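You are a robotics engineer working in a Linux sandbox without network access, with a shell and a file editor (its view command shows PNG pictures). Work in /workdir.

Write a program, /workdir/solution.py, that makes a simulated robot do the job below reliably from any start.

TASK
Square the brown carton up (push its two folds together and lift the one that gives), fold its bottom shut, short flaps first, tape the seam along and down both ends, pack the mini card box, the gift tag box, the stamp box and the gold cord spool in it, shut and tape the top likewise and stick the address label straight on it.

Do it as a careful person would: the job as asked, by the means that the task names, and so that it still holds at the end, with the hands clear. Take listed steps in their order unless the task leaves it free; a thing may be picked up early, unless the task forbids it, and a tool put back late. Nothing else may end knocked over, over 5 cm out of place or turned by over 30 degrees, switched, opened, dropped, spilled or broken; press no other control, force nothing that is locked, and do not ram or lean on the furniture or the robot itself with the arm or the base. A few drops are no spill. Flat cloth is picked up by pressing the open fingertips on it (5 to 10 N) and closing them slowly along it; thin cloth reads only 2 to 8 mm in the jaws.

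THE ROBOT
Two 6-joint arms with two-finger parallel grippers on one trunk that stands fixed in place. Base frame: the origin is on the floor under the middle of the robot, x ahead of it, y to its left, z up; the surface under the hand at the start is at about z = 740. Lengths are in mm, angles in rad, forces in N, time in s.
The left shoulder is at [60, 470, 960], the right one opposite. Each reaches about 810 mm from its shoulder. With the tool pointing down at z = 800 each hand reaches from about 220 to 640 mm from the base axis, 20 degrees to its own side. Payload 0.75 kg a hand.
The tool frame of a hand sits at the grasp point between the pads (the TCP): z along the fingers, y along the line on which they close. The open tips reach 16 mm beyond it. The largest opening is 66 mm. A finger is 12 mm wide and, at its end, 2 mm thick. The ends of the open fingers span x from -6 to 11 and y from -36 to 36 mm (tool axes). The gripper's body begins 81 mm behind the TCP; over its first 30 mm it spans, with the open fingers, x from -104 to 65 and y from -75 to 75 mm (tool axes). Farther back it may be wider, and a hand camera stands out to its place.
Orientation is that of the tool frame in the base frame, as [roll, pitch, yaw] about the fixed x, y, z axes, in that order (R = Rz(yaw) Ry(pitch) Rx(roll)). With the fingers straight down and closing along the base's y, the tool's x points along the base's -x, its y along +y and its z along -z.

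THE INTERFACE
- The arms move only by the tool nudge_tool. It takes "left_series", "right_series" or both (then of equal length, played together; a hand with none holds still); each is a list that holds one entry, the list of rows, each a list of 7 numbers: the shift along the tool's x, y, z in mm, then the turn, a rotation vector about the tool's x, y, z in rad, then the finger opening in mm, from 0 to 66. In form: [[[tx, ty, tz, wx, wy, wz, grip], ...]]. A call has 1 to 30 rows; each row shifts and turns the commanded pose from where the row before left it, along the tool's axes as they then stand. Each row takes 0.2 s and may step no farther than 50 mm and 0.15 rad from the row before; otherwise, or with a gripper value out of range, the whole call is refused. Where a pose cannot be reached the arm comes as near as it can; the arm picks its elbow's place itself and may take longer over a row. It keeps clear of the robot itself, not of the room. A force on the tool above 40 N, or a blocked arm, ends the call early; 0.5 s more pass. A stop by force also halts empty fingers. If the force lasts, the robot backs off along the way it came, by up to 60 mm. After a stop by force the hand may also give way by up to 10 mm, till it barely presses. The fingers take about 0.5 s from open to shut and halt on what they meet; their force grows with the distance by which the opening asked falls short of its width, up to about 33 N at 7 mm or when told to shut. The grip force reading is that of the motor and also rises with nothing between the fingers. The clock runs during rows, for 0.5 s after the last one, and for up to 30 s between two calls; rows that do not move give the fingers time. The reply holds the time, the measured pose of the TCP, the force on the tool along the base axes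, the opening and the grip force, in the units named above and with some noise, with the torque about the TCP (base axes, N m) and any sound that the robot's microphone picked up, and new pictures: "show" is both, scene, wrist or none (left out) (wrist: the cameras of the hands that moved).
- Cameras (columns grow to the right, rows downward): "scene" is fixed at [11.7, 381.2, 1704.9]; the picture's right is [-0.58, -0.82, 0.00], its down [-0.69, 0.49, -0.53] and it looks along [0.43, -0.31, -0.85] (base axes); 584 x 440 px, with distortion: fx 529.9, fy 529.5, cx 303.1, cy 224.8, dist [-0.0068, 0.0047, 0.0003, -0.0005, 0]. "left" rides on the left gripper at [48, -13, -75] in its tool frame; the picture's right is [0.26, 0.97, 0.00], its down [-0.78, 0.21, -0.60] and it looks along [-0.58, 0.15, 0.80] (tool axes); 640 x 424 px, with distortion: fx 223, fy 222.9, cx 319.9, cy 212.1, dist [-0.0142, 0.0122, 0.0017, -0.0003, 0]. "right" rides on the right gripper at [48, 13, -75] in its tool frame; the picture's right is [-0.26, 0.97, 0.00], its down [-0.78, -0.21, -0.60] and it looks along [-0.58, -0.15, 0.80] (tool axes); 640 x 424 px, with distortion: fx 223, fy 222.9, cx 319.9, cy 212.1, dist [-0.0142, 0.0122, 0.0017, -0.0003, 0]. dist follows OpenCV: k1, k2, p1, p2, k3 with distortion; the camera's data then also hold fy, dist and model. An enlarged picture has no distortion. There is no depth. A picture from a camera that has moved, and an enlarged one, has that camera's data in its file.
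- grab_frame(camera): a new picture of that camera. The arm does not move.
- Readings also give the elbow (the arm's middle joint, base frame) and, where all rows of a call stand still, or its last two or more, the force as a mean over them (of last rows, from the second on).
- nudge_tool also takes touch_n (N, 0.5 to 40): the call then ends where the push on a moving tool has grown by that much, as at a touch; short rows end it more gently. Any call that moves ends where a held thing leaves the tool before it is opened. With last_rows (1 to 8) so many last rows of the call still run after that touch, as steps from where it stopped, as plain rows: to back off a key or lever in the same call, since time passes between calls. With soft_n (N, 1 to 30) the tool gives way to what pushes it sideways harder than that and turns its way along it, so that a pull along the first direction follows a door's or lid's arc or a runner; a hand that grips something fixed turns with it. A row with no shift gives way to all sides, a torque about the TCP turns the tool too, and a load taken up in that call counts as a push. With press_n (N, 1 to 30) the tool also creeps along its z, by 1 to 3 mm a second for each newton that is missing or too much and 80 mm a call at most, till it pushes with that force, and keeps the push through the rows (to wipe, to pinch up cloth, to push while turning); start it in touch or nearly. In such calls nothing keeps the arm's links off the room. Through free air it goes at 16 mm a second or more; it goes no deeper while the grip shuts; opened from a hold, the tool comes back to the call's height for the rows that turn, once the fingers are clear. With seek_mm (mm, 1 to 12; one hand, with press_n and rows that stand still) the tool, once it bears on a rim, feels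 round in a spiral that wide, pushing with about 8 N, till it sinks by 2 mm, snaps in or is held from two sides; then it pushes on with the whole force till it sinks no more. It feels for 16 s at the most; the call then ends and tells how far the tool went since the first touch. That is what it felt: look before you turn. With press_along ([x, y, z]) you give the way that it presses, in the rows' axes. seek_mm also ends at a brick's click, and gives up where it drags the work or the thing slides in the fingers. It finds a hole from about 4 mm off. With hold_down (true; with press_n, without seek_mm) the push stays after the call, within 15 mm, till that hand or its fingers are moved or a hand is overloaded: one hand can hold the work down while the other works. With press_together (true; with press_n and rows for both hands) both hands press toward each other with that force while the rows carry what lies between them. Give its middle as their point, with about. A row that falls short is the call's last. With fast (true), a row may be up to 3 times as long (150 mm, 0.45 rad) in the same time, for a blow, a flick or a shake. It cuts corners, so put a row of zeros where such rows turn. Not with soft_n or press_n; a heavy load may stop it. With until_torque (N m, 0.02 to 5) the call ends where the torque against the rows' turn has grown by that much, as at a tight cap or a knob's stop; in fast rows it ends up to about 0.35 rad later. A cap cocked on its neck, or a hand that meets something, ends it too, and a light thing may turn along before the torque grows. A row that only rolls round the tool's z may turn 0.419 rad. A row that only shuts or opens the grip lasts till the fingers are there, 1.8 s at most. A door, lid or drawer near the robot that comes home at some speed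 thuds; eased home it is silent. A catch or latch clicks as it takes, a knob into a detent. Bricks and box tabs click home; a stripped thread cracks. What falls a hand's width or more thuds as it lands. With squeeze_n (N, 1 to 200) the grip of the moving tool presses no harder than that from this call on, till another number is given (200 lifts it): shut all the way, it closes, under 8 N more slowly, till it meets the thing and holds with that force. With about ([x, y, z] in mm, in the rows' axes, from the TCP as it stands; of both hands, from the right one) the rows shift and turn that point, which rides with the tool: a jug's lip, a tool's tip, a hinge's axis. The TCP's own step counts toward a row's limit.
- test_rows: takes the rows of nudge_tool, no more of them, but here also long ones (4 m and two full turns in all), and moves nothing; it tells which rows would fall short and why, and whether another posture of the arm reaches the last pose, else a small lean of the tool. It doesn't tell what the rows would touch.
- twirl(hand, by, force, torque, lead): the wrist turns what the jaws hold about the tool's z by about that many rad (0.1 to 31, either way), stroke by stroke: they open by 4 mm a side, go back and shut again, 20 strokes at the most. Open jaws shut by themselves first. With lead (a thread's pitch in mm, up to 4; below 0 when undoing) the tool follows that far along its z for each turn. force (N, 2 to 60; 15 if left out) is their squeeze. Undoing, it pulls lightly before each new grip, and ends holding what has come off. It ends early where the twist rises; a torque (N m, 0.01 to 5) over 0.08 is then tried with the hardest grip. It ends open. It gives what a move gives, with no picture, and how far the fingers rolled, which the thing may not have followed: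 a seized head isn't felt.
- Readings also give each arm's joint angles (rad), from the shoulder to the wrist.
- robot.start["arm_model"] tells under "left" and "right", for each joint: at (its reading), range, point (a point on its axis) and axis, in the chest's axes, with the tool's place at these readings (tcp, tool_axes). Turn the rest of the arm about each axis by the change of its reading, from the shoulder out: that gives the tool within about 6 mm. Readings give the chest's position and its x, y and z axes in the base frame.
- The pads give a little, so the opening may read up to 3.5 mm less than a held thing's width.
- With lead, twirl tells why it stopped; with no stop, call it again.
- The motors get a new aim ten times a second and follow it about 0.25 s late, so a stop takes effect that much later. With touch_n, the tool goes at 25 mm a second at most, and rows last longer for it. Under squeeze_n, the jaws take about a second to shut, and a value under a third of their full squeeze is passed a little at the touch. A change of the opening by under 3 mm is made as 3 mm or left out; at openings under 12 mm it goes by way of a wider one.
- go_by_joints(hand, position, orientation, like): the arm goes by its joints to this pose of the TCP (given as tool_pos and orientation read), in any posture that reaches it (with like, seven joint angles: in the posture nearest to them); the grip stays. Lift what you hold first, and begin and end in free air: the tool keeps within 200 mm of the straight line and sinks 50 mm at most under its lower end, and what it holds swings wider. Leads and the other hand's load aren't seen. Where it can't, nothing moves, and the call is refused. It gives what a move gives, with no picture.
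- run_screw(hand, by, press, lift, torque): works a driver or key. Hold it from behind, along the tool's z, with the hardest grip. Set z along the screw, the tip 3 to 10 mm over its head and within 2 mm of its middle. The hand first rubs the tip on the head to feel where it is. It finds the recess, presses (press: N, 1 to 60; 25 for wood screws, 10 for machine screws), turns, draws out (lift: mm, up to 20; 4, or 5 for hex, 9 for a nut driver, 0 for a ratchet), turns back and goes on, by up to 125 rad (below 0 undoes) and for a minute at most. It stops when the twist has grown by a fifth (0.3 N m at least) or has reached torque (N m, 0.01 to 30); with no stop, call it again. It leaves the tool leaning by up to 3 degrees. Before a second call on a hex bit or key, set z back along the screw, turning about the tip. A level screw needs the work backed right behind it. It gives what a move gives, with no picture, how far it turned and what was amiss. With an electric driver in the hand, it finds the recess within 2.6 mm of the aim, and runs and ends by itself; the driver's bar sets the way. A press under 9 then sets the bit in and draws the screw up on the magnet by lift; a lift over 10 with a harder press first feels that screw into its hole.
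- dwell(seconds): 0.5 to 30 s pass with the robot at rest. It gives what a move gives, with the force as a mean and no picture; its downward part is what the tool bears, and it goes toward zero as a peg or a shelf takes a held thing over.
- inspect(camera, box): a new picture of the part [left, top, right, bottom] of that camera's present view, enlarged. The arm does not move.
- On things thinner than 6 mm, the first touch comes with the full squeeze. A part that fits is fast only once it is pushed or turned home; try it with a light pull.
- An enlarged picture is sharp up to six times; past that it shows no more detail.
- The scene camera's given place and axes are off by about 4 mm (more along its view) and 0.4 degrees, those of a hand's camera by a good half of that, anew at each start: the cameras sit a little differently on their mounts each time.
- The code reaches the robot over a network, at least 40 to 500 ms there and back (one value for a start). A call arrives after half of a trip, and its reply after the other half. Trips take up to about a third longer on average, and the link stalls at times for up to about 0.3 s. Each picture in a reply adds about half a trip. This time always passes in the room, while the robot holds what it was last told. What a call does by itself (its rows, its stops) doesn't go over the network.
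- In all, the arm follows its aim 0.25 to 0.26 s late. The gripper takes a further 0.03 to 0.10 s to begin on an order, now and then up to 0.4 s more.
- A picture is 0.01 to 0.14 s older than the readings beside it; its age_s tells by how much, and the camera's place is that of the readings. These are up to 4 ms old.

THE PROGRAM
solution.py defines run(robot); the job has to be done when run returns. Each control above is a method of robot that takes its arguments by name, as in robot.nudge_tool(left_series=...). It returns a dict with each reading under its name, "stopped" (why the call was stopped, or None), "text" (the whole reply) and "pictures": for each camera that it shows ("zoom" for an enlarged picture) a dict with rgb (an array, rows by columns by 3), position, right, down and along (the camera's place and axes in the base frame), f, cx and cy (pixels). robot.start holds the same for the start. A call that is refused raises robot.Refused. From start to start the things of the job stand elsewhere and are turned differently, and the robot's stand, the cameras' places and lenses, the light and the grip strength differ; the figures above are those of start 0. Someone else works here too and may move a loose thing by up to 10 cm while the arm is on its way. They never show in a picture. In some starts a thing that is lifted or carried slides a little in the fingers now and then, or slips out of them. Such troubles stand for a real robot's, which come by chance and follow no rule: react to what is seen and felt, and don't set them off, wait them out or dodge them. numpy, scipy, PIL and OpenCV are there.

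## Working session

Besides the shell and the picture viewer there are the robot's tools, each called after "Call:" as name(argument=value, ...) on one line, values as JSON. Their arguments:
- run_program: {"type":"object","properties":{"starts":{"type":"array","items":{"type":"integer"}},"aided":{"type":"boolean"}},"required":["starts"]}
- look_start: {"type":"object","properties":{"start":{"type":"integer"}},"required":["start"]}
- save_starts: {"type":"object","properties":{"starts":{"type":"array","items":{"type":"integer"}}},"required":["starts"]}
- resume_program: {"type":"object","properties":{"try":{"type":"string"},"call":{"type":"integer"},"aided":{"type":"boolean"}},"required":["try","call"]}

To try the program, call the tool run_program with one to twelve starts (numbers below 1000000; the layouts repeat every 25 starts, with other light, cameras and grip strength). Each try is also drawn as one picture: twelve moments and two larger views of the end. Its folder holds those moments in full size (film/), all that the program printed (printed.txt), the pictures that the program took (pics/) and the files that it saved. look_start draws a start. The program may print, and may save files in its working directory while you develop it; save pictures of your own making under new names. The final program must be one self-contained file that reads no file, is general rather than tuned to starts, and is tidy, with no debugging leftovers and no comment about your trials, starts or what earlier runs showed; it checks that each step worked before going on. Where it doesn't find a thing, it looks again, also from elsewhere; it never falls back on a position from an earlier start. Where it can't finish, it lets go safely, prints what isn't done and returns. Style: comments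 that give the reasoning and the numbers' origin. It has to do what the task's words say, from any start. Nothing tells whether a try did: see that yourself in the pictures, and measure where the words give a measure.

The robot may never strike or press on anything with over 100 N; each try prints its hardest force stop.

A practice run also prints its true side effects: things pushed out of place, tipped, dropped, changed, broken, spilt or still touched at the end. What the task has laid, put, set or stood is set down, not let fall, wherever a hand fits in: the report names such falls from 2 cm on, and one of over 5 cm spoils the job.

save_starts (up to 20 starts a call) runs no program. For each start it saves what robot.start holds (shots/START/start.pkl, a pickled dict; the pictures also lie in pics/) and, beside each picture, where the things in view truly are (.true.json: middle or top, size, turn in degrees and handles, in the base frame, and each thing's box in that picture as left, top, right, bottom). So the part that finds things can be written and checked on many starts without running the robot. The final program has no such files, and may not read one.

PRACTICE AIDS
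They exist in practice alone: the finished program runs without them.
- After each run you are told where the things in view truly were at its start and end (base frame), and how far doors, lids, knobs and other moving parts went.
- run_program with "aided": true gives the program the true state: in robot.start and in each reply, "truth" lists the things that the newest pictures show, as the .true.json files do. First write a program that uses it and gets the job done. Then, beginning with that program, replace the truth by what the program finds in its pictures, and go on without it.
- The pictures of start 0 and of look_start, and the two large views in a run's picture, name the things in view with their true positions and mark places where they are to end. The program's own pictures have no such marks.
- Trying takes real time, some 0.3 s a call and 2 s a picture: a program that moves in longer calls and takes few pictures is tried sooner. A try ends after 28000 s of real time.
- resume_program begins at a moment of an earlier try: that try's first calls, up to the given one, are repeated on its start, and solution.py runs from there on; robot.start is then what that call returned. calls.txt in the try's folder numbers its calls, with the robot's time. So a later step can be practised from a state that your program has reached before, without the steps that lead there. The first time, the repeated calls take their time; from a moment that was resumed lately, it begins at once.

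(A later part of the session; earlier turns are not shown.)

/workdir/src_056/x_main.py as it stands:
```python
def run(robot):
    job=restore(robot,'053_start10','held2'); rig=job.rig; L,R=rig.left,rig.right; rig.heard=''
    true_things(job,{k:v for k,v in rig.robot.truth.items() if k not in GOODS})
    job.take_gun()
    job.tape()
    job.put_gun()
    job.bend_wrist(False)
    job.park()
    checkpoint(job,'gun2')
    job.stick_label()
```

```bash
cd /workdir; sed -n 250,562p src/h_job.py
```

```text
        corners = at(inv(carton.T), box_corners(carton.boxes()))
        edge = corners[np.argmin(corners @ (up + rising))]
        pivot = rising * (SHORT / 2 - 17) + up * 26
        hang = 64 * DEG
        axis, spin = np.cross(rising, up), wrap(2 * heading(carton.T[:3, 0]) - np.pi) / -2

        def lying(place):
            return [carton.but(T=pose([*place, 0], rz(spin) @ carton.T[:3, :3] @ rot(axis * np.pi / 2))).on_table()]

        last, = lying(self.spot((505, -10), lying))
        landing = [last.but(T=last.T @ turn_about(edge, axis * (a - np.pi / 2))) for a in np.linspace(hang - 6 * DEG, np.pi / 2, 4)]
        hanging = at(landing[0].T, pivot) - 0.3 * (at(last.T, pivot) - at(landing[0].T, pivot))
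        cartons = [carton]
        for s in np.linspace(0, 1, 7)[1:]:
            R = rz(s * s * spin) @ carton.T[:3, :3] @ rot(axis * s * hang)
            way = (1 - s * s) * at(carton.T, pivot) + s * s * hanging
            cartons.append(carton.but(T=pose(way - R @ pivot, R)).on_table(14 * (s > 0.6)))
        cartons += landing
        walls, scenes = self.facing(0, *cartons), [self.scene(c) for c in cartons]
        turns = [np.arctan2(c.T[2, :3] @ rising, c.T[2, :3] @ up) for c in cartons]

        def holding(hand, choice, off=0.0):
            round_, tilt, slant, side = choice
            poses = []
            for c, turn in zip(cartons, turns):
                n = c.wall(walls[hand])[:3, 0]
                point = at(c.T, pivot)
                point = point + n * (n @ (c.wall(walls[hand])[:3, 3] - point) + BOARD / 2 + off)
                free = c.T[:3, :3] @ rot(-axis * (round_ * DEG + turn - np.clip(1.2 * (turn - 22 * DEG), 0, 50 * DEG))) @ up
                across = np.sin(tilt * DEG) * free - np.cos(tilt * DEG) * n
                z = rot(across * slant * DEG) @ (-np.cos(tilt * DEG) * free - np.sin(tilt * DEG) * n)
                poses.append(tip_pose(point + across * OPEN / 2, axes(z, y=side * across)))
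            return poses

        options = [(((a - 25) / 60) ** 2 + (slant / 25) ** 2 + abs(tilt - 42) / 20, (a, tilt, slant, side))
                   for a in range(-15, 66, 10) for tilt in (42, 50) for slant in (-30, -15, 0, 15, 30) for side in (1, -1)]
        choices = {h: self.pick(h, options, lambda c: holding(h, c, 3), scenes, "take hold of the carton", OPEN) for h in HANDS}
        rig.left.grip = rig.right.grip = OPEN
        self.approach(**{h: holding(h, c, 8)[0] for h, c in choices.items()})
        rig.settle(*HANDS, tries=1)
        paths = {h: [rig.arms[h].pressing(T, -7 * c.wall(walls[h])[:3, 0], [0, -choice[-1] * OPEN / 2, TIP])
                     for T, c in zip(holding(h, choice), cartons)] for h, choice in choices.items()}
        self.move(speed=30, rest=1, **{h: p[0] for h, p in paths.items()})
        self.move(speed=80, rest=1, **{h: p[1:] for h, p in paths.items()})
        self.carton = last
        away = {h: holding(h, c, 10)[-1] for h, c in choices.items()}
        self.move(speed=60, **{h: [T, T @ pose(-40 * Z)] for h, T in away.items()})
        self.see_carton()

    def steer(self, cartons, walls):
        """Take the carton by the flap of one of these walls, with the hand that is best placed, through these states."""
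        rig = self.rig
        plans = [(*self.plan({h: self.pinch(wall, (0, 20, -20, 40, -40, 60, -60), cartons)}, cartons, [wall]), h) for h in HANDS for wall in walls]
        _, paths, hand = min(plans, key=lambda plan: plan[0])
        if paths is None:
            raise Trouble("the hands have no room to take the carton by a flap")
        poses = paths[hand]
        rig.arms[hand].grip = 36
        self.approach(**{hand: poses[0]})
        rig.settle(hand, tries=1)
        rig.fingers(squeeze=18, rows=6, **{hand: 0})
        self.move(speed=90, rest=1, **{hand: poses[1:]})
        self.carton = cartons[-1]
        rig.fingers(**{hand: 36})
        self.move(speed=80, **{hand: poses[-1] @ pose(-55 * Z)})
        self.see_carton()

    def stand_up(self):
        """Raise the lying carton by its upper flap, so that this end comes on top; the other end slides on the table."""
        carton = self.carton
        axis, spin = unit(np.cross(carton.T[:3, 2], Z)), wrap(2 * heading(carton.T[:3, 0]) - np.pi) / -2

        def raising(place):
            return [carton.but(T=pose(carton.T[:3, 3] + s * np.r_[place - carton.T[:2, 3], 0],
                                      rz(s * spin) @ rot(axis * s * np.pi / 2) @ carton.T[:3, :3])).on_table() for s in np.linspace(0, 1, 10)]

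        # Dragged sideways, the open tube would shear.
        self.steer(raising(self.spot((435, carton.T[1, 3]), lambda place: raising(place)[3::3])), [1 if carton.T[2, 1] > 0 else 3])

    def swing(self, wanted, bearing):
        """Turn and shift the standing carton by one of its long flaps, till its length lies along the bearing (degrees)."""
        T = self.carton.T
        spin = wrap(2 * (bearing * DEG - heading(T[:3, 0]))) / 2

        def swinging(place):
            return [self.carton.but(T=pose(T[:3, 3] + s * np.r_[place - T[:2, 3], 0] + 3 * (0 < s < 1) * Z, rz(s * spin) @ T[:3, :3]))
                    for s in np.linspace(0, 1, 6)]

        place = self.spot(wanted, lambda place: swinging(place)[1::2])
        NOTE("swing", place)
        if np.linalg.norm(place - T[:2, 3]) > 18 or abs(spin) > 6 * DEG:
            self.steer(swinging(place), (1, 3))

    # -- Flaps --------------------------------------------------------------

    def pinch(self, wall, asides, cartons):
        """Options and path for holding a flap between the pads while the carton passes through these states."""
        def path(choice):
            aside, slant, side = choice
            return [c.flap(wall) @ pose([0, aside, FLAP - 10], axes(rx(slant * DEG) @ -Z, y=side * X)) for c in cartons]

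        return [(((aside - asides[0]) / 50) ** 2 + (slant / 45) ** 2, (aside, slant, side))
                for aside in asides for slant in range(-50, 51, 10) for side in (1, -1)], path

    def push(self, wall, asides, cartons):
        """Options and path for keeping the shut fingertips on a flap while it goes through these states."""
        angles = np.array([c.folds[0, wall] for c in cartons]) / DEG
        inward, W = np.sign(angles[-1] - angles[0]), cartons[0].wall(wall)[:3, :3]

        def path(choice):
            R, rise, aside = choice
            return [tip_pose(at(c.flap(wall), [inward * (BOARD / 2 + 2 + 8 * (a == angles[0])), aside, PUSH_REACH]),
                             rot(-W[:, 1] * rise * DEG * (a - angles[0]) / (angles[-1] - angles[0])) @ R) for c, a in zip(cartons, angles)]

        # A finger's sides spread by 21 degrees, so it must lean more than that from the flap to touch with its tip.
        lean = -15 if inward < 0 else 38 - angles[0] / (2 if angles[0] < 0 else 3)
        return [(cost + abs(rise) / 100 + k / 3, (R, rise, aside)) for cost, R in stances(W @ [-np.tan(lean * DEG), -asides[0] / 80, -1], 30, step=15)
                for rise in ((0, -20) if inward < 0 else (0, 20, 35)) for k, aside in enumerate(asides)], path

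    def plan(self, tasks, cartons, walls):
        """Cost and tool poses for the tasks (options and path) of one or both hands on the flaps of these walls."""
        arms, scenes = self.rig.arms, [self.scene(c, stubs=walls) for c in cartons[:1] + cartons]
        whole = {h: (options, lambda choice, path=path: [path(choice)[0] @ pose(-55 * Z)] + path(choice)) for h, (options, path) in tasks.items()}
        if len(tasks) == 2:
            cost, choices = choose_both(arms, whole, scenes, 15.0)
        else:
            (hand, task), = whole.items()
            other = arms[HANDS[hand == "left"]]
            cost, choice = choose(arms[hand], *task, [scene.beside(arm_balls(other, other.q)) for scene in scenes], 15.0)
            choices = choice and {hand: choice}
        NOTE("plan", walls, cost, *(choices or {}).items())
        return cost, choices and {h: tasks[h][1](choice) for h, choice in choices.items()}

    def bend(self, *alternatives, bearing=()):
        """Bend flaps by the best of the alternatives, and return the hands' paths. An alternative has, for one or both
        hands, the method (pinch or push), the wall, the angles (degrees) and the places along the flap.

        The fingertips slide freely, and of two flaps that are pushed against each other the first to yield would take
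        all the way. So one hand pinches its flap, or is named in `bearing` and holds the carton down through its flap.
        """
        rig, carton, plans = self.rig, self.carton, []
        for moves in alternatives:
            walls = [wall for _, wall, _, _ in moves.values()]
            cartons = [carton.but(folds=dict(zip(walls, step))) for step in np.transpose([angles for _, _, angles, _ in moves.values()]) * DEG]
            tasks = {h: method(wall, asides, cartons) for h, (method, wall, _, asides) in moves.items()}
            plans.append((*self.plan(tasks, cartons, walls), moves, cartons))
        _, paths, moves, cartons = min(plans, key=lambda plan: plan[0])
        if paths is None:
            raise Trouble("the hands have no room to fold the flaps")
        forces, pinching = {}, [h for h in moves if moves[h][0] == self.pinch]
        for h, (_, wall, angles, _) in moves.items():
            sizes = [0 if a == angles[0] else HOLD_DOWN if h in bearing and a == angles[-1] else
                     flap_torque(wall, a - carton.folds[0, wall] / DEG) / PUSH_REACH for a in angles]
            forces[h] = np.array([-size * c.flap(wall)[:3, 0] for size, c in zip(sizes, cartons)])
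            rig.arms[h].grip = 36 if h in pinching else 0
        self.approach(**{h: p[0] for h, p in paths.items()})
        for h in pinching:
            forces[h] = -forces[HANDS[h == "left"]] * [1, 1, 0]
            rig.settle(h, tries=1)
            rig.fingers(squeeze=30, rows=6, **{h: 0})
        self.move(speed=45, rest=20, **{h: [rig.arms[h].pressing(*pair) for pair in zip(p, forces[h])][1:] for h, p in paths.items()})
        self.carton = cartons[-1]
        TELL(self, "held")
        return paths

    def let_go(self, paths, walls):
        """Let bent flaps spring back, which they do by about four tenths."""
        self.move(speed=70, **{h: [p[-3], shifted(p[-3] @ pose(-25 * Z), 45 * Z)] for h, p in paths.items()})
        self.carton = self.carton.but(folds={wall: SPRING_BACK * self.carton.folds[0, wall] for wall in walls})
        self.see_carton()

    def flare(self):
        """Bend the long flaps outward, out of the hand's way: the near one between the pads, the far one from inside."""
        near = 3 if self.carton.T[0, 1] > 0 else 1
        rest = self.carton.folds[0] / DEG
        pulled, pushed = np.linspace(rest[near], -48, 5), np.r_[rest[4 - near] + 10, np.linspace(rest[4 - near], -48, 5)[1:]]
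        paths = self.bend(*({a: (self.pinch, near, pulled, [0, 20, -20]), b: (self.push, 4 - near, pushed, [0, 20, -20])} for a, b in (HANDS, HANDS[::-1])))
        self.move(speed=70, **{h: p[-3] for h, p in paths.items()})
        self.rig.fingers(**dict.fromkeys(HANDS, 20))
        self.let_go(paths, (1, 3))

    def plan_short(self, hand, held, first, second):
        """Cost, the holder's pose, the other hand's poses at these angles, and the lever of its second push."""
        carton, holder, wall = self.carton, HANDS[hand == "left"], self.facing(0)[hand]
        W, corner = carton.wall(wall)[:3, :3], 1 if held == (wall + 1) % 4 else -1
        cost, hold = self.plan({holder: self.pinch(held, [corner * a for a in (70, 55, 40)], [carton])}, [carton], [held])
        if hold is None:
            return np.inf, None, None, None
        margins = [box(carton.flap(i), [-10, -LONG / 2, 30], [10, LONG / 2, FLAP + 8]) for i in (1, 3)]
        scenes = [self.scene(carton.but(folds={wall: a * DEG}), more=margins, other=(holder, hold[holder][0])) for a in first + second]

        def pushing(choice):
            lean, twist, aside, reach = choice
            poses = []
            for a, y, z in [(a, 62, 66) for a in first] + [(a, aside, reach) for a in second]:
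                along = W @ [-np.tan(np.interp(a, [0, 149], [32, 0]) * DEG), corner * np.tan(lean * DEG), -1]
                poses.append(tip_pose(at(carton.flap(wall, a * DEG), [BOARD / 2 + 2, corner * y, z]), axes(along, y=rz(twist * DEG) @ W[:, 0])))
            return poses

        best = 25 + carton.folds[0, held] / DEG / 2
        options = [(abs(lean - best) / 30 + (50 - aside) / 30 + (58 - reach) / 12, (lean, twist + half, aside, reach)) for lean in range(5, 31, 5)
                   for twist in range(-45, 46, 15) for half in (0, 180) for aside in (50, 42, 34) for reach in (58, 52, 46)]
        more, choice = choose(self.rig.arms[hand], options, pushing, scenes, 0.0)
        NOTE("short", hand, held, cost, more, choice)
        return (cost + more, hold[holder][0], pushing(choice), choice[-1]) if choice else (np.inf, None, None, None)

    def fold_short(self, hand, helds, deep):
        """Crease a short flap. The carton slides or shears more easily than a flap bends, so the other hand holds one of the
        long flaps named, and the first push is near their common corner. A deep second one, nearer to the fold, where the
        hand has room, takes the flap on down into the carton, so that it stays level when let go."""
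        rig, carton = self.rig, self.carton
        holder, wall = HANDS[hand == "left"], self.facing(0)[hand]
        first, second = [-14, 15, 35, 60, 80, 100], [42, 65, 90, 110, 125, 138, 151] if deep else [42]
        _, hold, poses, reach = min((self.plan_short(hand, held, first, second) for held in helds), key=lambda plan: plan[0])
        if poses is None:
            raise Trouble("the hands have no room to fold a short flap")
        rig.arms[holder].grip, rig.arms[hand].grip = 36, 0
        self.approach(**{holder: hold, hand: poses[0]})
        rig.settle(holder, tries=1)
        rig.fingers(squeeze=20, rows=6, **{holder: 0})
        torques = np.r_[np.interp(first, [0, 15, 135], [0, 250, 500]) / 66, np.interp(second, [55, 110, 149], [0, 430, 530]) / reach]
        forces = [-force * carton.flap(wall, a * DEG)[:3, 0] for a, force in zip(first + second, torques)]
        pushes = [rig.arms[hand].pressing(T, force) for T, force in zip(poses, forces)]
        holds = [rig.arms[holder].pressing(hold, -force * [1, 1, 0]) for force in forces]
        self.move(speed=40, rest=5, **{hand: pushes[1:6], holder: holds[1:6]})
        TELL(self, "first")
        self.move(speed=80, **{hand: [poses[4], poses[3], poses[2], poses[6]], holder: hold})
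        if deep:
            self.move(speed=45, rest=25, **{hand: pushes[7:], holder: holds[7:]})
            TELL(self, "creased")
            self.move(speed=80, **{hand: [poses[-3], poses[-5], poses[-6]], holder: hold})
        self.carton = carton.but(folds={wall: SPRING_BACK * max(first + second) * DEG})
        self.move(speed=80, rest=1, **{hand: rig.arms[hand].aim @ pose(-80 * Z)})
        rig.fingers(**{holder: 36})
        self.move(speed=80, **{holder: hold @ pose(-55 * Z)})
        self.see_carton()

    def crease_short(self, packed):
        """Both short flaps; first the one at the wider corner, since at a narrow one it jams on the held flap."""
        far = 1 if self.carton.T[0, 1] > 0 else 3
        for hand in sorted(HANDS, key=lambda h: -self.carton.wall(self.facing(0)[h])[:3, 0] @ self.carton.wall(far)[:3, 0]):
            self.fold_short(hand, (1, 3) if packed else [far], deep=hand == "right" or not packed)

    def crease_long(self, packed):
        """Fold both long flaps down and let them go. They wedge fast on short flaps that stand 5 degrees above level."""
        rig, walls, S = self.rig, self.facing(1), self.seam_frame()

        def folding(hand, wait=0):
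            first = self.carton.folds[0, walls[hand]] / DEG - 8
            return self.push, walls[hand], [first] * (1 + wait) + [a for a in (-12, 8, 25, 45, 65, 80, 91) if a > first + 10], [0, -20, 20]

        closing = folding("right", wait=2 * packed)
        count = len(closing[2])
        if packed:
            # The flap over the pile could not be creased, so the left hand holds it till the first long flap lies on it.
            wall = 0 if self.carton.wall(0)[:3, 0] @ S[:3, 0] < 0 else 2
            first = self.carton.folds[0, wall] / DEG - 8
            sense = np.sign(self.carton.wall(wall)[:3, 1] @ S[:3, 1])
            holding = self.push, wall, [first, (first + ON_GOODS) / 2] + [ON_GOODS] * (count - 2), [30 * sense, 38 * sense]
        else:
            holding = self.pinch, walls["left"], [self.carton.folds[0, walls["left"]] / DEG] * count, [0, -20, 20]
        paths = self.bend({"left": holding, "right": closing}, bearing=HANDS)
        if packed:
            self.carton = self.carton.but(folds={wall: np.pi / 2})
        else:
            rig.fingers(left=24)
        self.move(left=[rig.left.now @ pose(-15 * Z), rig.left.now @ pose(-110 * Z)], speed=80)
        self.let_go(paths | self.bend({"left": folding("left")}), (1, 3))

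    def hold_shut(self):
        """Press both creased long flaps down with the left hand, a fingertip on each, clear of where the tape begins."""
        rig, left, S = self.rig, self.rig.left, self.seam_frame()
        R = min((axes(S[:3, :3] @ [np.sin(40 * DEG), 0, -np.cos(40 * DEG)], y=s * S[:3, 1]) for s in (1, -1)),
                key=lambda R: abs(left.solve(pose(S[:3, 3], R))[5]))
        rest = self.carton.folds[0, [1, 3]].min() / DEG
        reach = 60.0    # from the folds; the jaws close as these spots near each other, so that the pads need not slide
        for angle in (rest - 12, rest + 8, (rest + 98) / 2, 90):
            T = tip_pose(at(S, [-40, 0, reach * np.cos(angle * DEG)]), R)
            left.grip = min(OPEN, SHORT + BOARD - 2 * reach * np.sin(angle * DEG))
            if angle < rest:
                self.travel(rest=1, left=shifted(T, 40 * Z))
                self.confirm()
                self.move(left=T, speed=80, rest=1)
                rig.settle("left")
            else:
                self.move(left=left.pressing(T, -2 * flap_torque(1, angle - rest) / reach * Z - 5 * (angle == 90) * Z), speed=40, rest=1)
        self.carton = self.carton.but(folds=dict.fromkeys(range(4), np.pi / 2))
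        self.carton = SEE_CARTON(self, "held shut", self.shots(HANDS + ("scene",), self.carton.outline()), self.carton)

    # -- Tape ---------------------------------------------------------------

    def plan_gun(self, G):
        """The grip, and tool poses from the lying gun to the gun upright in the air; it is tipped up over its nose."""
        nose = at(G, [5, -8, -GUN_HEIGHT])

        def raising(choice, shares=(0.33, 0.65)):
            tilt, lean, elevation, veer = choice
            upright = rotvec(gun_pose(Z, elevation, rz(veer * DEG) @ -G[:3, 0])[:3, :3] @ G[:3, :3].T)
            poses = [turn_about(nose, upright * s) @ G @ gun_grip(tilt) for s in (*shares, 1)]
            return [G @ turn_about([0, 31, -10], lean * DEG * X) @ gun_grip(tilt)] + poses[:-1] + [shifted(poses[-1], [-20, 0, 110])]

        options = [(abs(tilt) / 15 + lean / 5 + abs(elevation - 45) / 40 + abs(veer + 15) / 50, (tilt, lean, elevation, veer))
                   for tilt in (0, -5, -10) for lean in range(2, 15) for elevation in (45, 60) for veer in (0, -15, -30)]
        choice = self.pick("right", options, raising, self.scene(without=["gun"]), "take up the tape gun", 22.0)
        return gun_grip(choice[0]), raising(choice, np.linspace(0.02 * choice[1], 0.65, 10))

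    def bend_wrist(self, flipped):
        """High above the table, let the right wrist go over to its other posture."""
        arm = self.rig.right
        T = pose([400, -380, 1080], axes([0.2, 0.5, -0.8], y=-Y if arm.flipped else Y))
        self.travel(right=T)
        arm.flipped = flipped
        q = arm.solve(T @ pose(R=rz(np.pi)))
```

```bash
cd /workdir; cat runs/065_start31/log.txt | cut -c1-260 | head -80; ls runs/065_start47 runs/065_start47/pics runs/065_start47/film
```

```text
== checkpoint cal at call 29, t=35.8
   pick look left 0.10 (135,65,0)
   pick look right 0.15 (-135,65,0)
   missing ['shirt basket']
   pick look left 0.08 (112,46,0)
   pick look right 0.06 (-112,46,0)
carton [37] K[484 129 746] hd -80 up[ 0 57 0] skew 2 F0[0,0,0,0] F1[?,?,0,?] off 1
== checkpoint survey at call 37, t=56.5
   room [469. 208.] -79.78 3.01 -> [485. 192.] -82.00 2.37 4.70
   slide 0.73 (right,z[ 0.23  0.26 -0.94] y[-0.75  0.66  0.  ]) (left,z[ 0.  0. -1.] y[0. 1. 0.])
   pick look left 0.11 (112,46,0)
   pick look right 0.07 (-112,46,0)
carton [48] K[495 112 746] hd -82 up[ 0 57 0] skew 2 F0[0,0,0,0] F1[?,?,0,?] off 3
== checkpoint room at call 48, t=96.8
   square 2.37 z[ 0.7   0.1  -0.71] y[-0.7  -0.1  -0.71] (-92,7,10,1)
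   floor 1.28 0.95
   down [  27.37 -118.87    2.32]
20 [60] K[501 114 766] hd -82 up[0 57 0] skew 16 F0[2,-1,0,0] F1[?,0,?,?] |l d[5 -4 13] w0 |r d[6 -11 -6] w66
138 [63] K[482 246 801] hd -81 up[0 57 1] skew 135 F0[5,-1,0,-2] F1[0,0,?,?] |l d[5 -4 13] w0 |r d[7 -1 13] w66
   pick look left 0.16 (112,46,0)
   pick look right 0.08 (-112,46,0)
carton [71] K[359 288 861] hd -65 up[ 0 53 21] skew 83 F0[1,-1,0,?] F1[0,0,2,?] off 235
== checkpoint square at call 71, t=149.2
   plan [1] 2.10 (left,(20,-30,1))
   plan [1] 12.00
   pick look left 0.12 (112,46,0)
   pick look right 0.73 (-112,36,0)
carton [84] K[402 260 871] hd -80 up[ 0 -0 57] skew 73 F0[0,-1,0,1] F1[0,?,-1,?] off 92
== checkpoint up at call 84, t=174.2
   swing [400  10]
   plan [1] 1.38 (left,(20,-40,-1))
   plan [3] 1.83 (left,(-20,50,1))
   plan [1] 12.00
   plan [3] 12.00
   pick look left 0.14 (112,46,0)
   pick look right 0.06 (-112,46,0)
carton [97] K[399 10 871] hd -91 up[-0 0 57] skew 73 F0[0,-1,0,1] F1[0,?,-1,?] off 2
== checkpoint swung at call 97, t=202.4
   plan [1] 0.54 (right,(-70,30,-1))
   short left 1 0.54 3.24 (20,45,42,52)
first [105] K[428 -75 871] hd -93 up[0 0 57] skew 132 F0[0,-1,3,1] F1[?,3,-1,?] |l d[2 1 7] w0 |r d[9 -9 -1] w2
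creased [109] K[413 -55 871] hd -93 up[0 0 57] skew 117 F0[0,0,4,1] F1[?,2,-1,?] |l d[-9 -34 46] w0 |r d[-4 10 3] w3
   pick look left 0.09 (112,46,0)
   pick look right 0.07 (-112,46,0)
carton [117] K[397 -13 871] hd -90 up[ 0 -0 57] skew 93 F0[1,-1,1,1] F1[1,?,-1,0] off 113
   plan [1] 0.54 (left,(70,-30,1))
   short right 1 0.54 3.00 (25,135,50,52)
first [125] K[448 68 871] hd -88 up[0 0 57] skew 29 F0[1,1,1,1] F1[0,1,?,?] |l d[8 7 0] w2 |r d[3 6 22] w0
creased [129] K[431 54 871] hd -88 up[0 0 57] skew 43 F0[1,1,1,1] F1[-1,4,?,?] |l d[-9 -17 3] w3 |r d[-1 34 48] w0
   pick look left 0.07 (112,46,0)
   pick look right 0.11 (-112,46,0)
carton [137] K[404 21 871] hd -89 up[-0 0 57] skew 65 F0[1,0,1,1] F1[?,?,-1,0] off 111
== checkpoint short at call 137, t=292.7
   swing [400  50]
   plan [1] 1.32 (left,(0,-40,1))
   plan [3] 0.32 (left,(0,10,-1))
   plan [1] 12.00
   plan [3] 1.63 (right,(-20,-40,1))
   pick look left 0.13 (112,46,0)
   pick look right 0.02 (-112,46,0)
carton [149] K[399 48 871] hd -36 up[-0 0 57] skew 66 F0[1,0,1,0] F1[?,?,-1,0] off 4
   plan [np.int64(1), np.int64(3)] 0.50 (left,(0,-20,1)) (right,(z[ 0.39  0.55 -0.74] y[-0.87 -0.06 -0.5 ],0,0))
held [158] K[387 84 873] hd -36 up[0 -2 57] skew 38 F0[1,1,0,1] F1[-2,?,?,-1] |l d[-1 0 -2] w2 |r d[-1 1 2] w0
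   plan [np.int64(1)] 0.42 (left,(z[-0.16 -0.5  -0.85] y[ 0.17  0.84 -0.52],0,0))
TROUBLE the carton has moved
runs/065_start47:
calls.txt
ck_cal.pkl
ck_room.pkl
ck_square.pkl
ck_survey.pkl
film
film.png
log.txt
pics
printed.txt
see_033.pkl
see_037.pkl
see_040.pkl
see_048.pkl
see_052.pkl
see_071.pkl
solution.py

runs/065_start47/film:
00_0s.png
01_7s.png
02_20s.png
03_31s.png
04_55s.png
05_79s.png
06_86s.png
07_100s.png
08_112s.png
09_125s.png
10_136s.png
11_147s.png

runs/065_start47/pics:
000_left.json
000_left.png
000_right.json
000_right.png
000_scene.json
000_scene.png
001_scene.json
001_scene.png
007_zoom.json
007_zoom.png
008_zoom.json
008_zoom.png
009_zoom.json
009_zoom.png
013_zoom.json
013_zoom.png
014_zoom.json
014_zoom.png
018_zoom.json
018_zoom.png
019_zoom.json
019_zoom.png
020_zoom.json
020_zoom.png
024_zoom.json
024_zoom.png
025_zoom.json
025_zoom.png
029_zoom.json
029_zoom.png
030_zoom.json
030_zoom.png
034_zoom.json
034_zoom.png
035_zoom.json
035_zoom.png
038_left.json
038_left.png
039_right.json
039_right.png
040_scene.json
040_scene.png
042_zoom.json
042_zoom.png
043_zoom.json
043_zoom.png
044_zoom.json
044_zoom.png
047_zoom.json
047_zoom.png
048_zoom.json
048_zoom.png
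056_zoom.json
056_zoom.png
057_zoom.json
057_zoom.png
058_zoom.json
058_zoom.png
062_zoom.json
062_zoom.png
063_zoom.json
063_zoom.png
073_scene.json
073_scene.png
077_scene.json
077_scene.png
085_zoom.json
085_zoom.png
086_zoom.json
086_zoom.png
087_zoom.json
087_zoom.png
```

```bash
cd /workdir; cat sh1.py; cat src/x_truth.py; cat src/x_main.py src/x_dev.py; sed -n 48,75p runs/065_start47/calls.txt | cut -c1-200
```

```text
# usage: sh1.py out cols scale run:file[:x0,y0,x1,y1] ...
import sys,cv2,numpy as np,glob
out,cols,sc=sys.argv[1],int(sys.argv[2]),float(sys.argv[3]); ims=[]
for a in sys.argv[4:]:
    p=a.split(':'); f=sorted(glob.glob('/workdir/runs/%s*/pics/%s*.png'%(p[0],p[1])))[0]; im=cv2.imread(f); s=sc
    if len(p)>2: x0,y0,x1,y1=map(int,p[2].split(',')); s=sc*im.shape[1]/(x1-x0); im=im[y0:y1,x0:x1]
    im=cv2.resize(im,None,fx=s,fy=s,interpolation=cv2.INTER_AREA if s<1 else cv2.INTER_CUBIC); cv2.putText(im,p[0]+' '+f.split('/')[-1][:-4],(3,14),0,0.45,(0,255,255),1); ims.append(im)
H=max(i.shape[0] for i in ims); W=max(i.shape[1] for i in ims)
ims=[cv2.copyMakeBorder(i,0,H-i.shape[0],0,W-i.shape[1],0) for i in ims]
while len(ims)%cols: ims.append(np.zeros((H,W,3),np.uint8))
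cv2.imwrite('/workdir/v/'+out+'.png',np.vstack([np.hstack(ims[i:i+cols]) for i in range(0,len(ims),cols)]))

WALLS = ('right', 'back', 'left', 'front')
def sym(c, k):
    """the 4 relabelings of a carton (each is its own inverse)"""
    if k & 1: c = c.upended()
    if k & 2: c = Carton(c.T @ pose(R=rz(np.pi)), c.skew, c.folds[:, [2, 3, 0, 1]])
    return c
def true_carton(guess, T):
    def res(x, c0):
        c = Carton(c0.T @ pose(x[:3], rot(x[3:6] / 100)), c0.skew + x[6] / 100, c0.folds); r = [x * 0.003]
        for i, w in enumerate(WALLS):
            t = T.get('brown carton' if i == 3 else 'brown carton %s wall' % w)
            if t: r.append(c.wall(i)[:3, 3] - t['centre'])
            if t and 'axis' in t: r.append(30 * np.cross(c.T[:3, 2], t['axis']))
            if t and i in (0, 2): r.append([2 * (c.skew / DEG - t['now'])])
            if t and i == 1: r.append([2 * (180 - c.skew / DEG - t['now'])])
            for e, n in enumerate(('bottom', 'top')):
                t = T.get('brown carton %s %s flap' % (w, n))
                if t: r += [c.flap(i, end=e)[:3, 3] - t['pivot'], 0.5 * (at(c.flap(i, t['now'] * DEG, e), [0, 0, 40]) - t['centre'])]
        return np.concatenate(r)
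    fits = [(least_squares(res, np.zeros(7), args=(sym(guess, k),), method='lm' if len(res(np.zeros(7), guess)) > 7 else 'trf'), k) for k in range(4)]
    f, k = min(fits, key=lambda f: f[0].cost + 1e-3 * (f[0].x ** 2).sum()); c0 = sym(guess, k); x = f.x
    c = Carton(c0.T @ pose(x[:3], rot(x[3:6] / 100)), c0.skew + x[6] / 100, c0.folds); seen = np.zeros((2, 4))
    for i, w in enumerate(WALLS):
        for e, n in enumerate(('bottom', 'top')):
            t = T.get('brown carton %s %s flap' % (w, n))
            if t: c.folds[e, i] = t['now'] * DEG; seen[e, i] = 1
    return sym(c, k), sym(Carton(c.T, c.skew, seen), k).folds, f.cost
def cstr(c, seen=np.ones((2, 4))):
    f = lambda e: ','.join('%d' % round(a / DEG) if s else '?' for a, s in zip(c.folds[e], seen[e]))
    return 'K%s hd %.0f up%s skew %.0f F0[%s] F1[%s]' % (np.round(c.T[:3, 3]), heading(c.T[:3, 0]) / DEG, np.round(c.T[2, :3] / DEG), c.skew / DEG, f(0), f(1))
def TELL(job, label, guess=None, look=True):
    rig = job.rig
    if look: rig.look('scene')
    c, seen, cost = true_carton(guess or job.carton, rig.robot.fresh)
    s = '%s [%d] %s' % (label, rig.robot.n, cstr(c, seen)) + (' cost %.0f' % cost if cost > 12 else '')
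    for h, a in rig.arms.items(): s += ' |%s d%s w%.0f' % (h[0], np.round(a.now[:3, 3] - a.aim[:3, 3]), a.width)
    print(re.sub(r'\.(?=[ \]])', '', re.sub(r' +', ' ', s)).replace('[ ', '[').replace('-0 ', '0 ').replace('-0]', '0]'))
    return c
def NOTE(*a):
    def f(v):
        if isinstance(v, np.ndarray) and v.shape == (3, 3): return 'z%s y%s' % (np.round(v[:, 2], 2), np.round(v[:, 1], 2))
        if isinstance(v, tuple): return '(' + ','.join(f(u) for u in v) + ')'
        return '%.2f' % v if isinstance(v, float) else str(v)
    print('  ', *map(f, a))
def true_things(job, T):
    fr = lambda t: pose([*t['centre'][:2], TABLE], rz(t['yaw'] * DEG))
    for n, k, top in (('goods tray', 'tray', 10), ('label feeder', 'feeder', 78), ('shirt basket', 'basket', 125)):
        if n in T: s = np.array(T[n]['size']) / 2; job.things[k] = [box(fr(T[n]), [-s[0], -s[1], 0], [s[0], s[1], top])]
    if 'red tape gun' in T: job.G = fr(T['red tape gun']) @ pose([142, -48.5, 30]); job.things['gun'] = gun_boxes(job.G)
    if 'address label' in T: a = (T['address label']['yaw'] + 90) * DEG; job.label = pose(np.array(T['address label']['centre']) - 57 * level(a), rz(a))
    job.goods = getattr(job, 'goods', {})
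    for n in GOODS:
        if n in T: job.goods[n] = shifted(fr(T[n]), (T[n]['foot_top_z'][0] - TABLE) * Z); job.things[n] = good_boxes(n, job.goods[n])
    if 'brown carton' in T and job.carton is None: job.carton = lying_carton(fr(T['brown carton']), 2 * DEG)
def leaflet_box(job, P):
    m = np.median(P, 0); n = np.linalg.svd(P - m)[2][2]; n *= -np.sign(n[0])
    job.things['leaflet'] = [box(pose(m, axes(n, y=Z)), [-230, -170, -5], [230, 170, 5])]
def WHY(arm, poses, scenes, width=0.0):
    Q = []
    for T in poses: Q.append(arm.solve(T))
    M, r, w = arm_balls(arm, Q, width); out = []
    for k, (m, q) in enumerate(zip(M, Q)):
        sc = scenes if isinstance(scenes, Obstacles) else scenes[k]
        s = r + w - sc.distance(m); i = s.argmax()
        if s[i] > 1 or strain(arm, q) > 0.3: out.append('#%d short %.0f ball%s at%s strain %.1f%s' % (k, s[i], np.round(at(inv(poses[k]), m[i])).astype(int), np.round(m[i]).astype(int), strain(arm, q), np.round(q / DEG).astype(int)))
    for o in out[:4]: print('      ', re.sub(' +', ' ', o))
def GOOD(job, name, label):
    rig = job.rig; rig.look('left'); t = rig.robot.fresh.get(name); a = rig.left
    print('   ', label, t and (t['centre'], 'in carton', np.round(at(inv(job.carton.T), t['centre'])), t['yaw'], t['tilt'], t['foot_top_z']), 'd', np.round(a.now[:3, 3] - a.aim[:3, 3]), 'w', a.width)
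TRACE = True

def LAB(job, label):
    rig = job.rig; rig.look('scene', at(job.seam_frame(), [[i * 130, j * 100, k] for i in (-1, 1) for j in (-1, 1) for k in (-20, 40)])); t = rig.robot.fresh.get('address label'); c = rig.robot.fresh.get('brown carton')
    print('   ', label, rig.robot.n, t and (np.round(at(inv(job.seam_frame()), t['centre'])), t['yaw'], t['tilt'], t['foot_top_z']), c and (c['centre'], c['yaw']), *['%s d%s' % (h[0], np.round(a.now[:3, 3] - a.aim[:3, 3])) for h, a in rig.arms.items()])

def RECORD(job, kind, views, **more):
    rig = job.rig; T = dict(rig.robot.since)
    keep('see_%03d' % rig.robot.n, dict(kind=kind, views=views, truth=T, job=job, **more)); return T
def SEE_CARTON(job, kind, views, guess):
    T = RECORD(job, kind, views, guess=guess)
    c, seen, cost = true_carton(guess, T)
    if kind != 'confirm': print('%s [%d] %s' % (kind, job.rig.robot.n, re.sub(r'\.(?=[ \]])', '', re.sub(' +', ' ', cstr(c, seen)))) + (' cost %.0f' % cost if cost > 12 else ''), 'off %.0f' % np.linalg.norm(c.outline() - guess.outline(), axis=1).max())
    return c
def _note_moves(job, T):
    for n, t in T.items():
        was = job.__dict__.setdefault('seen_at', {}).get(n)
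        if 'carton' not in n and 'centre' in t:
            if was is not None and np.linalg.norm(np.array(t['centre']) - was) > 8: print('   MOVED', n, was, t['centre'])
            job.seen_at[n] = t['centre']
def SEE_ALL(job, views):
    rig = job.rig; T = RECORD(job, 'survey', views); T = rig.robot.truth
    print('   missing', [n for n in ['brown carton', 'goods tray', 'label feeder', 'shirt basket', 'red tape gun', 'address label', *GOODS] if n not in T])
    true_things(job, T); _note_moves(job, T); job.see_carton()
def SEE_GUN(job, kind, views):
    T = RECORD(job, kind, views); T = {n: T[n] for n in T if n == 'red tape gun'}; true_things(job, T); _note_moves(job, T)
def SEE_GOODS(job, kind, views):
    T = RECORD(job, kind, views); T = {n: T[n] for n in T if n in job.goods}; true_things(job, T); _note_moves(job, T)
def SEE_LABEL(job, kind, views):
    T = RECORD(job, kind, views); T = {n: T[n] for n in T if n in ('address label', 'label feeder')}; true_things(job, T); _note_moves(job, T)
def SEE_PACKED(job, kind, views): RECORD(job, kind, views)
def SEE_HELD(job, kind, views):
    job.rig.robot.fresh = RECORD(job, kind, views); gfix(job)
TRACE = False
RESUME = None
STOP = None
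def run(robot):
    if RESUME: job = restore(robot, *RESUME[:2]); job.rig.heard = ''
    else:
        job = Job(Spy(robot)); leaflet_box(job, calibrate(job.rig)); checkpoint(job, 'cal')
    steps = job.steps(); names = ['cal'] + [n for n, _ in steps]
    try:
        for name, step in steps[names.index(RESUME[-1]) if RESUME else 0:]:
            step(); checkpoint(job, name)
            if name == STOP: break
    except Trouble as e: print('TROUBLE', e)

import re, pickle, os, sys, json, traceback, time as _time
np.set_printoptions(linewidth=200, suppress=True, precision=2)
_dbg = []
def DEBUG(d): _dbg.append(d)
class Spy:
    """Counts calls and keeps the newest truth."""
    def __init__(self, robot, n=0):
        self._r, self.n, self.start, self.Refused, self.truth, self.log = robot, n, robot.start, robot.Refused, {}, []
        self.since = {}; self._take(robot.start)
    def _take(self, r):
        self.last = r
        if 'time_s' in r: self.t = r['time_s']
        if r.get('pictures'):
            self.fresh = {t['name']: t for t in r.get('truth') or []}
            self.truth.update(self.fresh); self.since.update(self.fresh)
        else: self.since = {}
    def __getattr__(self, name):
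        f = getattr(self._r, name)
        def g(**kw):
            r = f(**kw); self.n += 1; self._take(r)
            extra = [l for l in r['text'].split('\n') if not re.fullmatch(r'stops so far: \d+, the hardest at \d+ N', l) and not l.startswith(('left_', 'right_', 'time_s', 'chest', 'left joints', 'right joints'))]
            if name == 'nudge_tool' and extra: print('   [call %d] %s' % (self.n, ' | '.join(extra)[:300]))
            return r
        return g
def dump(obj):
    if isinstance(obj, (Rig, Arm, Chain, View)) or type(obj).__name__ in ('Job', 'Carton', 'Gun'):
        return ('#obj', type(obj).__name__, {k: dump(v) for k, v in obj.__dict__.items() if k not in ('robot', 'left', 'right')})
    if isinstance(obj, dict): return {k: dump(v) for k, v in obj.items()}
    if isinstance(obj, (list, tuple)): return type(obj)(dump(v) for v in obj)
    return obj
def undump(d):
    if isinstance(d, tuple) and len(d) == 3 and isinstance(d[0], str) and d[0] == '#obj':
        o = object.__new__(globals()[d[1]]); o.__dict__.update(undump(d[2]))
        if d[1] == 'Arm': o.__dict__.setdefault('flipped', False)
        if d[1] == 'Rig': o.left, o.right = o.arms['left'], o.arms['right']
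        return o
    if isinstance(d, dict): return {k: undump(v) for k, v in d.items()}
    if isinstance(d, (list, tuple)): return type(d)(undump(v) for v in d)
    return d

def checkpoint(job, name):
    """Save the state so that a later run can resume here."""
    n = job.rig.robot.n
    pickle.dump(dump(dict(job=job, n=n, truth=job.rig.robot.truth)), open('ck_%s.pkl' % name, 'wb'))
    print('== checkpoint %s at call %d, t=%.1f' % (name, n, job.rig.robot.t))
def restore(robot, run, name):
    d = undump(pickle.load(open('/workdir/runs/%s/ck_%s.pkl' % (run, name), 'rb')))
    job = d['job']; job.rig.robot = Spy(robot, d['n']); job.rig.robot.truth = d['truth'] | job.rig.robot.truth
    for h, a in job.rig.arms.items():
        was = a.read_q; a.read(robot.start)
        if np.abs(was - a.read_q).max() > 0.01: print('!! resume mismatch', h, was, a.read_q)
    return job
def keep(name, obj): pickle.dump(dump(obj), open(name + '.pkl', 'wb'))
def tell(rig, label='', look=True):
    """Print the carton's true state."""
    if look: rig.look('scene')
    T = rig.robot.fresh; s = label + ' [%d]' % rig.robot.n
    if 'brown carton' in T: c = T['brown carton']; s += ' C %s yaw %s tilt %s' % (c['centre'], c['yaw'], c['tilt'])
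    if 'brown carton inside' in T: s += ' in %s' % T['brown carton inside']['top']
    for n, t in sorted(T.items()):
        if 'now' in t and abs(t['now']) > 0.5 and n not in ('brown carton back wall',): s += ' %s=%d' % (''.join(w[0] if w not in ('back',) else 'K' for w in n.split()[2:]), t['now'])
    for h, a in rig.arms.items(): s += ' |%s d%s F%s w%.0f' % (h[0], np.round(a.now[:3, 3] - a.aim[:3, 3]), np.round(a.force), a.width)
    print(s)
def gun_truth(rig):
    t = rig.robot.fresh.get('red tape gun'); return t and {k: t[k] for k in ('centre', 'yaw', 'tilt', 'handles') if k in t}

import builtins
def print(*a, **k):
    if os.path.basename(sys.argv[0]).startswith('robot_link') or 'robot_link' in str(sys.modules.get('__main__')):
        with open('log.txt', 'a') as f: builtins.print(*a, **k, file=f)
        if not str(a[0] if a else '').startswith(('TROUBLE', 'Not done', 'Done')): return
    builtins.print(*a, **k)
48 92.6 s inspect
49 100.0 s nudge_tool
50 101.3 s nudge_tool
51 101.6 s inspect
52 101.9 s inspect
53 104.1 s nudge_tool
54 106.0 s nudge_tool
55 108.4 s nudge_tool
56 110.2 s nudge_tool
57 112.2 s nudge_tool
58 114.6 s nudge_tool
59 117.1 s nudge_tool
60 117.4 s grab_frame
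61 124.7 s nudge_tool
62 127.9 s nudge_tool
63 128.1 s grab_frame
64 131.7 s nudge_tool
65 133.4 s nudge_tool
66 135.6 s nudge_tool
67 143.4 s nudge_tool
68 145.4 s nudge_tool
69 145.7 s inspect
70 146.0 s inspect
71 146.4 s inspect
```

```bash
cd /workdir; grep -n -A12 "checkpoint swung" runs/063_start0/log.txt runs/063_start4/log.txt runs/065_start33/log.txt | cut -c1-220; grep -n -A45 "def fold_short" runs/063_start0/solution.py | head -70
```

```text
runs/063_start0/log.txt:38:== checkpoint swung at call 95, t=158.7
runs/063_start0/log.txt-39-   plan [1] 0.55 (right,(-70,30,-1))
runs/063_start0/log.txt-40-   pick fold a short flap left 2.54 (25,45,50,52)
runs/063_start0/log.txt-41-first [103] K[404 -2 871] hd -88 up[0 0 57] skew 88 F0[1,-1,104,-1] F1[?,0,0,?] |l d[0 -4 9] w0 |r d[-1 5 1] w2
runs/063_start0/log.txt-42-creased [107] K[407 4 871] hd -90 up[0 0 57] skew 85 F0[1,0,149,-1] F1[?,0,0,?] |l d[-9 -27 18] w0 |r d[-16 25 4] w3
runs/063_start0/log.txt-43-   pick look left 0.11 (112,46,0)
runs/063_start0/log.txt-44-   pick look right 0.07 (-112,46,0)
runs/063_start0/log.txt-45-carton [115] K[409 1 871] hd -89 up[ 0 -0 57] skew 88 F0[1,0,97,-1] F1[0,?,0,?] off 17
runs/063_start0/log.txt-46-   plan [1] 0.54 (left,(70,-30,1))
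runs/063_start0/log.txt-47-   pick fold a short flap right 2.21 (25,135,42,58)
runs/063_start0/log.txt-48-first [123] K[411 -1 872] hd -89 up[0 0 57] skew 88 F0[102,-1,89,-1] F1[0,0,?,1] |l d[-5 -4 -4] w2 |r d[1 4 9] w0
runs/063_start0/log.txt-49-creased [127] K[416 -4 871] hd -87 up[0 0 57] skew 92 F0[151,-1,89,-1] F1[0,0,?,1] |l d[-16 -19 -2] w2 |r d[-7 20 12] w0
runs/063_start0/log.txt-50-   pick look left 0.07 (112,46,0)
--
runs/063_start4/log.txt:38:== checkpoint swung at call 96, t=190.3
runs/063_start4/log.txt-39-   plan [1] 0.55 (right,(-70,30,-1))
runs/063_start4/log.txt-40-   pick fold a short flap left 2.82 (25,45,50,46)
runs/063_start4/log.txt-41-first [104] K[391 -12 871] hd -87 up[0 0 57] skew 88 F0[1,-3,102,-2] F1[?,-2,-1,?] |l d[9 -2 14] w0 |r d[-5 5 -3] w3
runs/063_start4/log.txt-42-creased [108] K[396 -7 871] hd -90 up[0 0 57] skew 86 F0[1,-1,144,-2] F1[?,1,-1,?] |l d[-15 -36 25] w0 |r d[-15 23 0] w3
runs/063_start4/log.txt-43-   pick look left 0.09 (112,46,0)
runs/063_start4/log.txt-44-   pick look right 0.07 (-112,46,0)
runs/063_start4/log.txt-45-carton [116] K[397 -9 871] hd -89 up[-0 -0 57] skew 88 F0[1,-1,91,-1] F1[1,?,-1,?] off 44
runs/063_start4/log.txt-46-   plan [1] 0.54 (left,(70,-30,1))
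runs/063_start4/log.txt-47-   pick fold a short flap right 2.19 (25,135,42,58)
runs/063_start4/log.txt-48-first [124] K[397 -9 871] hd -89 up[0 0 57] skew 88 F0[105,-1,86,-1] F1[1,0,?,?] |l d[-1 -4 3] w3 |r d[0 3 7] w0
runs/063_start4/log.txt-49-creased [128] K[400 -17 872] hd -87 up[0 0 57] skew 92 F0[152,-1,86,?] F1[2,0,?,?] |l d[-15 -21 6] w3 |r d[-5 17 11] w0
runs/063_start4/log.txt-50-   pick look left 0.07 (112,46,0)
--
runs/065_start33/log.txt:38:== checkpoint swung at call 97, t=198.2
runs/065_start33/log.txt-39-   plan [1] 0.55 (right,(-70,30,-1))
runs/065_start33/log.txt-40-   short left 1 0.55 3.23 (20,45,42,52)
runs/065_start33/log.txt-41-first [105] K[438 -88 871] hd -92 up[0 0 57] skew 130 F0[0,-1,4,1] F1[?,6,-2,?] |l d[6 -1 24] w0 |r d[8 -11 -3] w3
runs/065_start33/log.txt-42-creased [109] K[425 -70 871] hd -93 up[0 0 57] skew 119 F0[0,0,1,1] F1[?,8,-2,?] |l d[-3 -32 48] w0 |r d[-8 11 0] w3
runs/065_start33/log.txt-43-   pick look left 0.09 (112,46,0)
runs/065_start33/log.txt-44-   pick look right 0.07 (-112,46,0)
runs/065_start33/log.txt-45-carton [117] K[409 -27 871] hd -89 up[-0 -0 57] skew 93 F0[0,-1,3,1] F1[0,?,-1,?] off 111
runs/065_start33/log.txt-46-   plan [1] 0.79 (left,(70,-30,1))
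runs/065_start33/log.txt-47-   short right 1 0.79 2.96 (20,135,34,58)
runs/065_start33/log.txt-48-first [125] K[460 55 871] hd -84 up[0 0 57] skew 28 F0[3,-1,2,0] F1[0,2,?,?] |l d[5 7 -4] w3 |r d[1 1 8] w0
runs/065_start33/log.txt-49-creased [129] K[442 38 871] hd -86 up[0 0 57] skew 44 F0[2,0,2,0] F1[-1,4,?,?] |l d[-11 -16 -1] w3 |r d[0 35 54] w0
runs/065_start33/log.txt-50-   pick look left 0.07 (112,46,0)
1371:    def fold_short(self, hand, deep):
1372-        """Crease a short bottom flap. The open tube shears more easily than a flap bends, so the other hand holds the far
1373-        long flap, and the first push is near their common corner. The second, nearer to the fold, where the hand has
1374-        room, takes the flap on down into the tube, so that it stays level when let go."""
1375-        rig, carton = self.rig, self.carton
1376-        holder, wall, held = HANDS[hand == "left"], self.facing(0)[hand], 1 if carton.T[0, 1] > 0 else 3
1377-        first, second = [-14, 15, 35, 60, 80, 100], [42, 65, 90, 110, 125, 138, 149] if deep else [42]
1378-        W = carton.wall(wall)[:3, :3]
1379-        corner = 1 if held == (wall + 1) % 4 else -1
1380-        _, hold = self.plan({holder: self.pinch(held, [corner * a for a in (70, 55, 40)], [carton])}, [carton], [held])
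1381-        if hold is None:
1382-            raise Trouble("the %s hand has no room to hold the carton" % holder)
1383-        hold = hold[holder][0]
1384-        margins = [box(carton.flap(i), [-10, -LONG / 2, 30], [10, LONG / 2, FLAP + 8]) for i in (1, 3)]
1385-        scenes = [self.scene(carton.but(folds={wall: a * DEG}), more=margins, other=(holder, hold)) for a in first + second]
1386-
1387-        def pushing(choice):
1388-            lean, twist, aside, reach = choice
1389-            poses = []
1390-            for a, y, z in [(a, 62, 66) for a in first] + [(a, aside, reach) for a in second]:
1391-                along = W @ [-np.tan(np.interp(a, [0, 149], [32, 0]) * DEG), corner * np.tan(lean * DEG), -1]
1392-                poses.append(tip_pose(at(carton.flap(wall, a * DEG), [BOARD / 2 + 2, corner * y, z]), axes(along, y=rz(twist * DEG) @ W[:, 0])))
1393-            return poses
1394-
1395-        options = [(abs(lean - 25) / 30 + (50 - aside) / 30 + (58 - reach) / 12, (lean, twist + half, aside, reach)) for lean in (15, 20, 25, 30)
1396-                   for twist in range(-45, 46, 15) for half in (0, 180) for aside in (50, 42, 34) for reach in (58, 52, 46)]
1397-        choice = self.pick(hand, options, pushing, scenes, "fold a short flap")
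1398-        poses = pushing(choice)
1399-        rig.arms[holder].grip, rig.arms[hand].grip = 36, 0
1400-        self.approach(**{holder: hold, hand: poses[0]})
1401-        rig.settle(holder, tries=1)
1402-        rig.fingers(squeeze=20, rows=6, **{holder: 0})
1403-        torques = np.r_[np.interp(first, [0, 15, 135], [0, 250, 500]) / 66, np.interp(second, [55, 110, 149], [0, 430, 530]) / choice[-1]]
1404-        forces = [-force * carton.flap(wall, a * DEG)[:3, 0] for a, force in zip(first + second, torques)]
1405-        pushes = [rig.arms[hand].pressing(T, force) for T, force in zip(poses, forces)]
1406-        holds = [rig.arms[holder].pressing(hold, -force * [1, 1, 0]) for force in forces]
1407-        self.move(speed=40, rest=5, **{hand: pushes[1:6], holder: holds[1:6]})
1408-        TELL(self, "first")
1409-        self.move(speed=80, **{hand: [poses[4], poses[3], poses[2], poses[6]], holder: hold})
1410-        if deep:
1411-            self.move(speed=45, rest=25, **{hand: pushes[7:], holder: holds[7:]})
1412-            TELL(self, "creased")
1413-            self.move(speed=80, **{hand: [poses[-3], poses[-5], poses[-6]], holder: hold})
1414-        self.carton = carton.but(folds={wall: SPRING_BACK * max(first + second) * DEG})
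1415-        self.move(speed=80, rest=1, **{hand: rig.arms[hand].aim @ pose(-80 * Z)})
1416-        rig.fingers(**{holder: 36})
```

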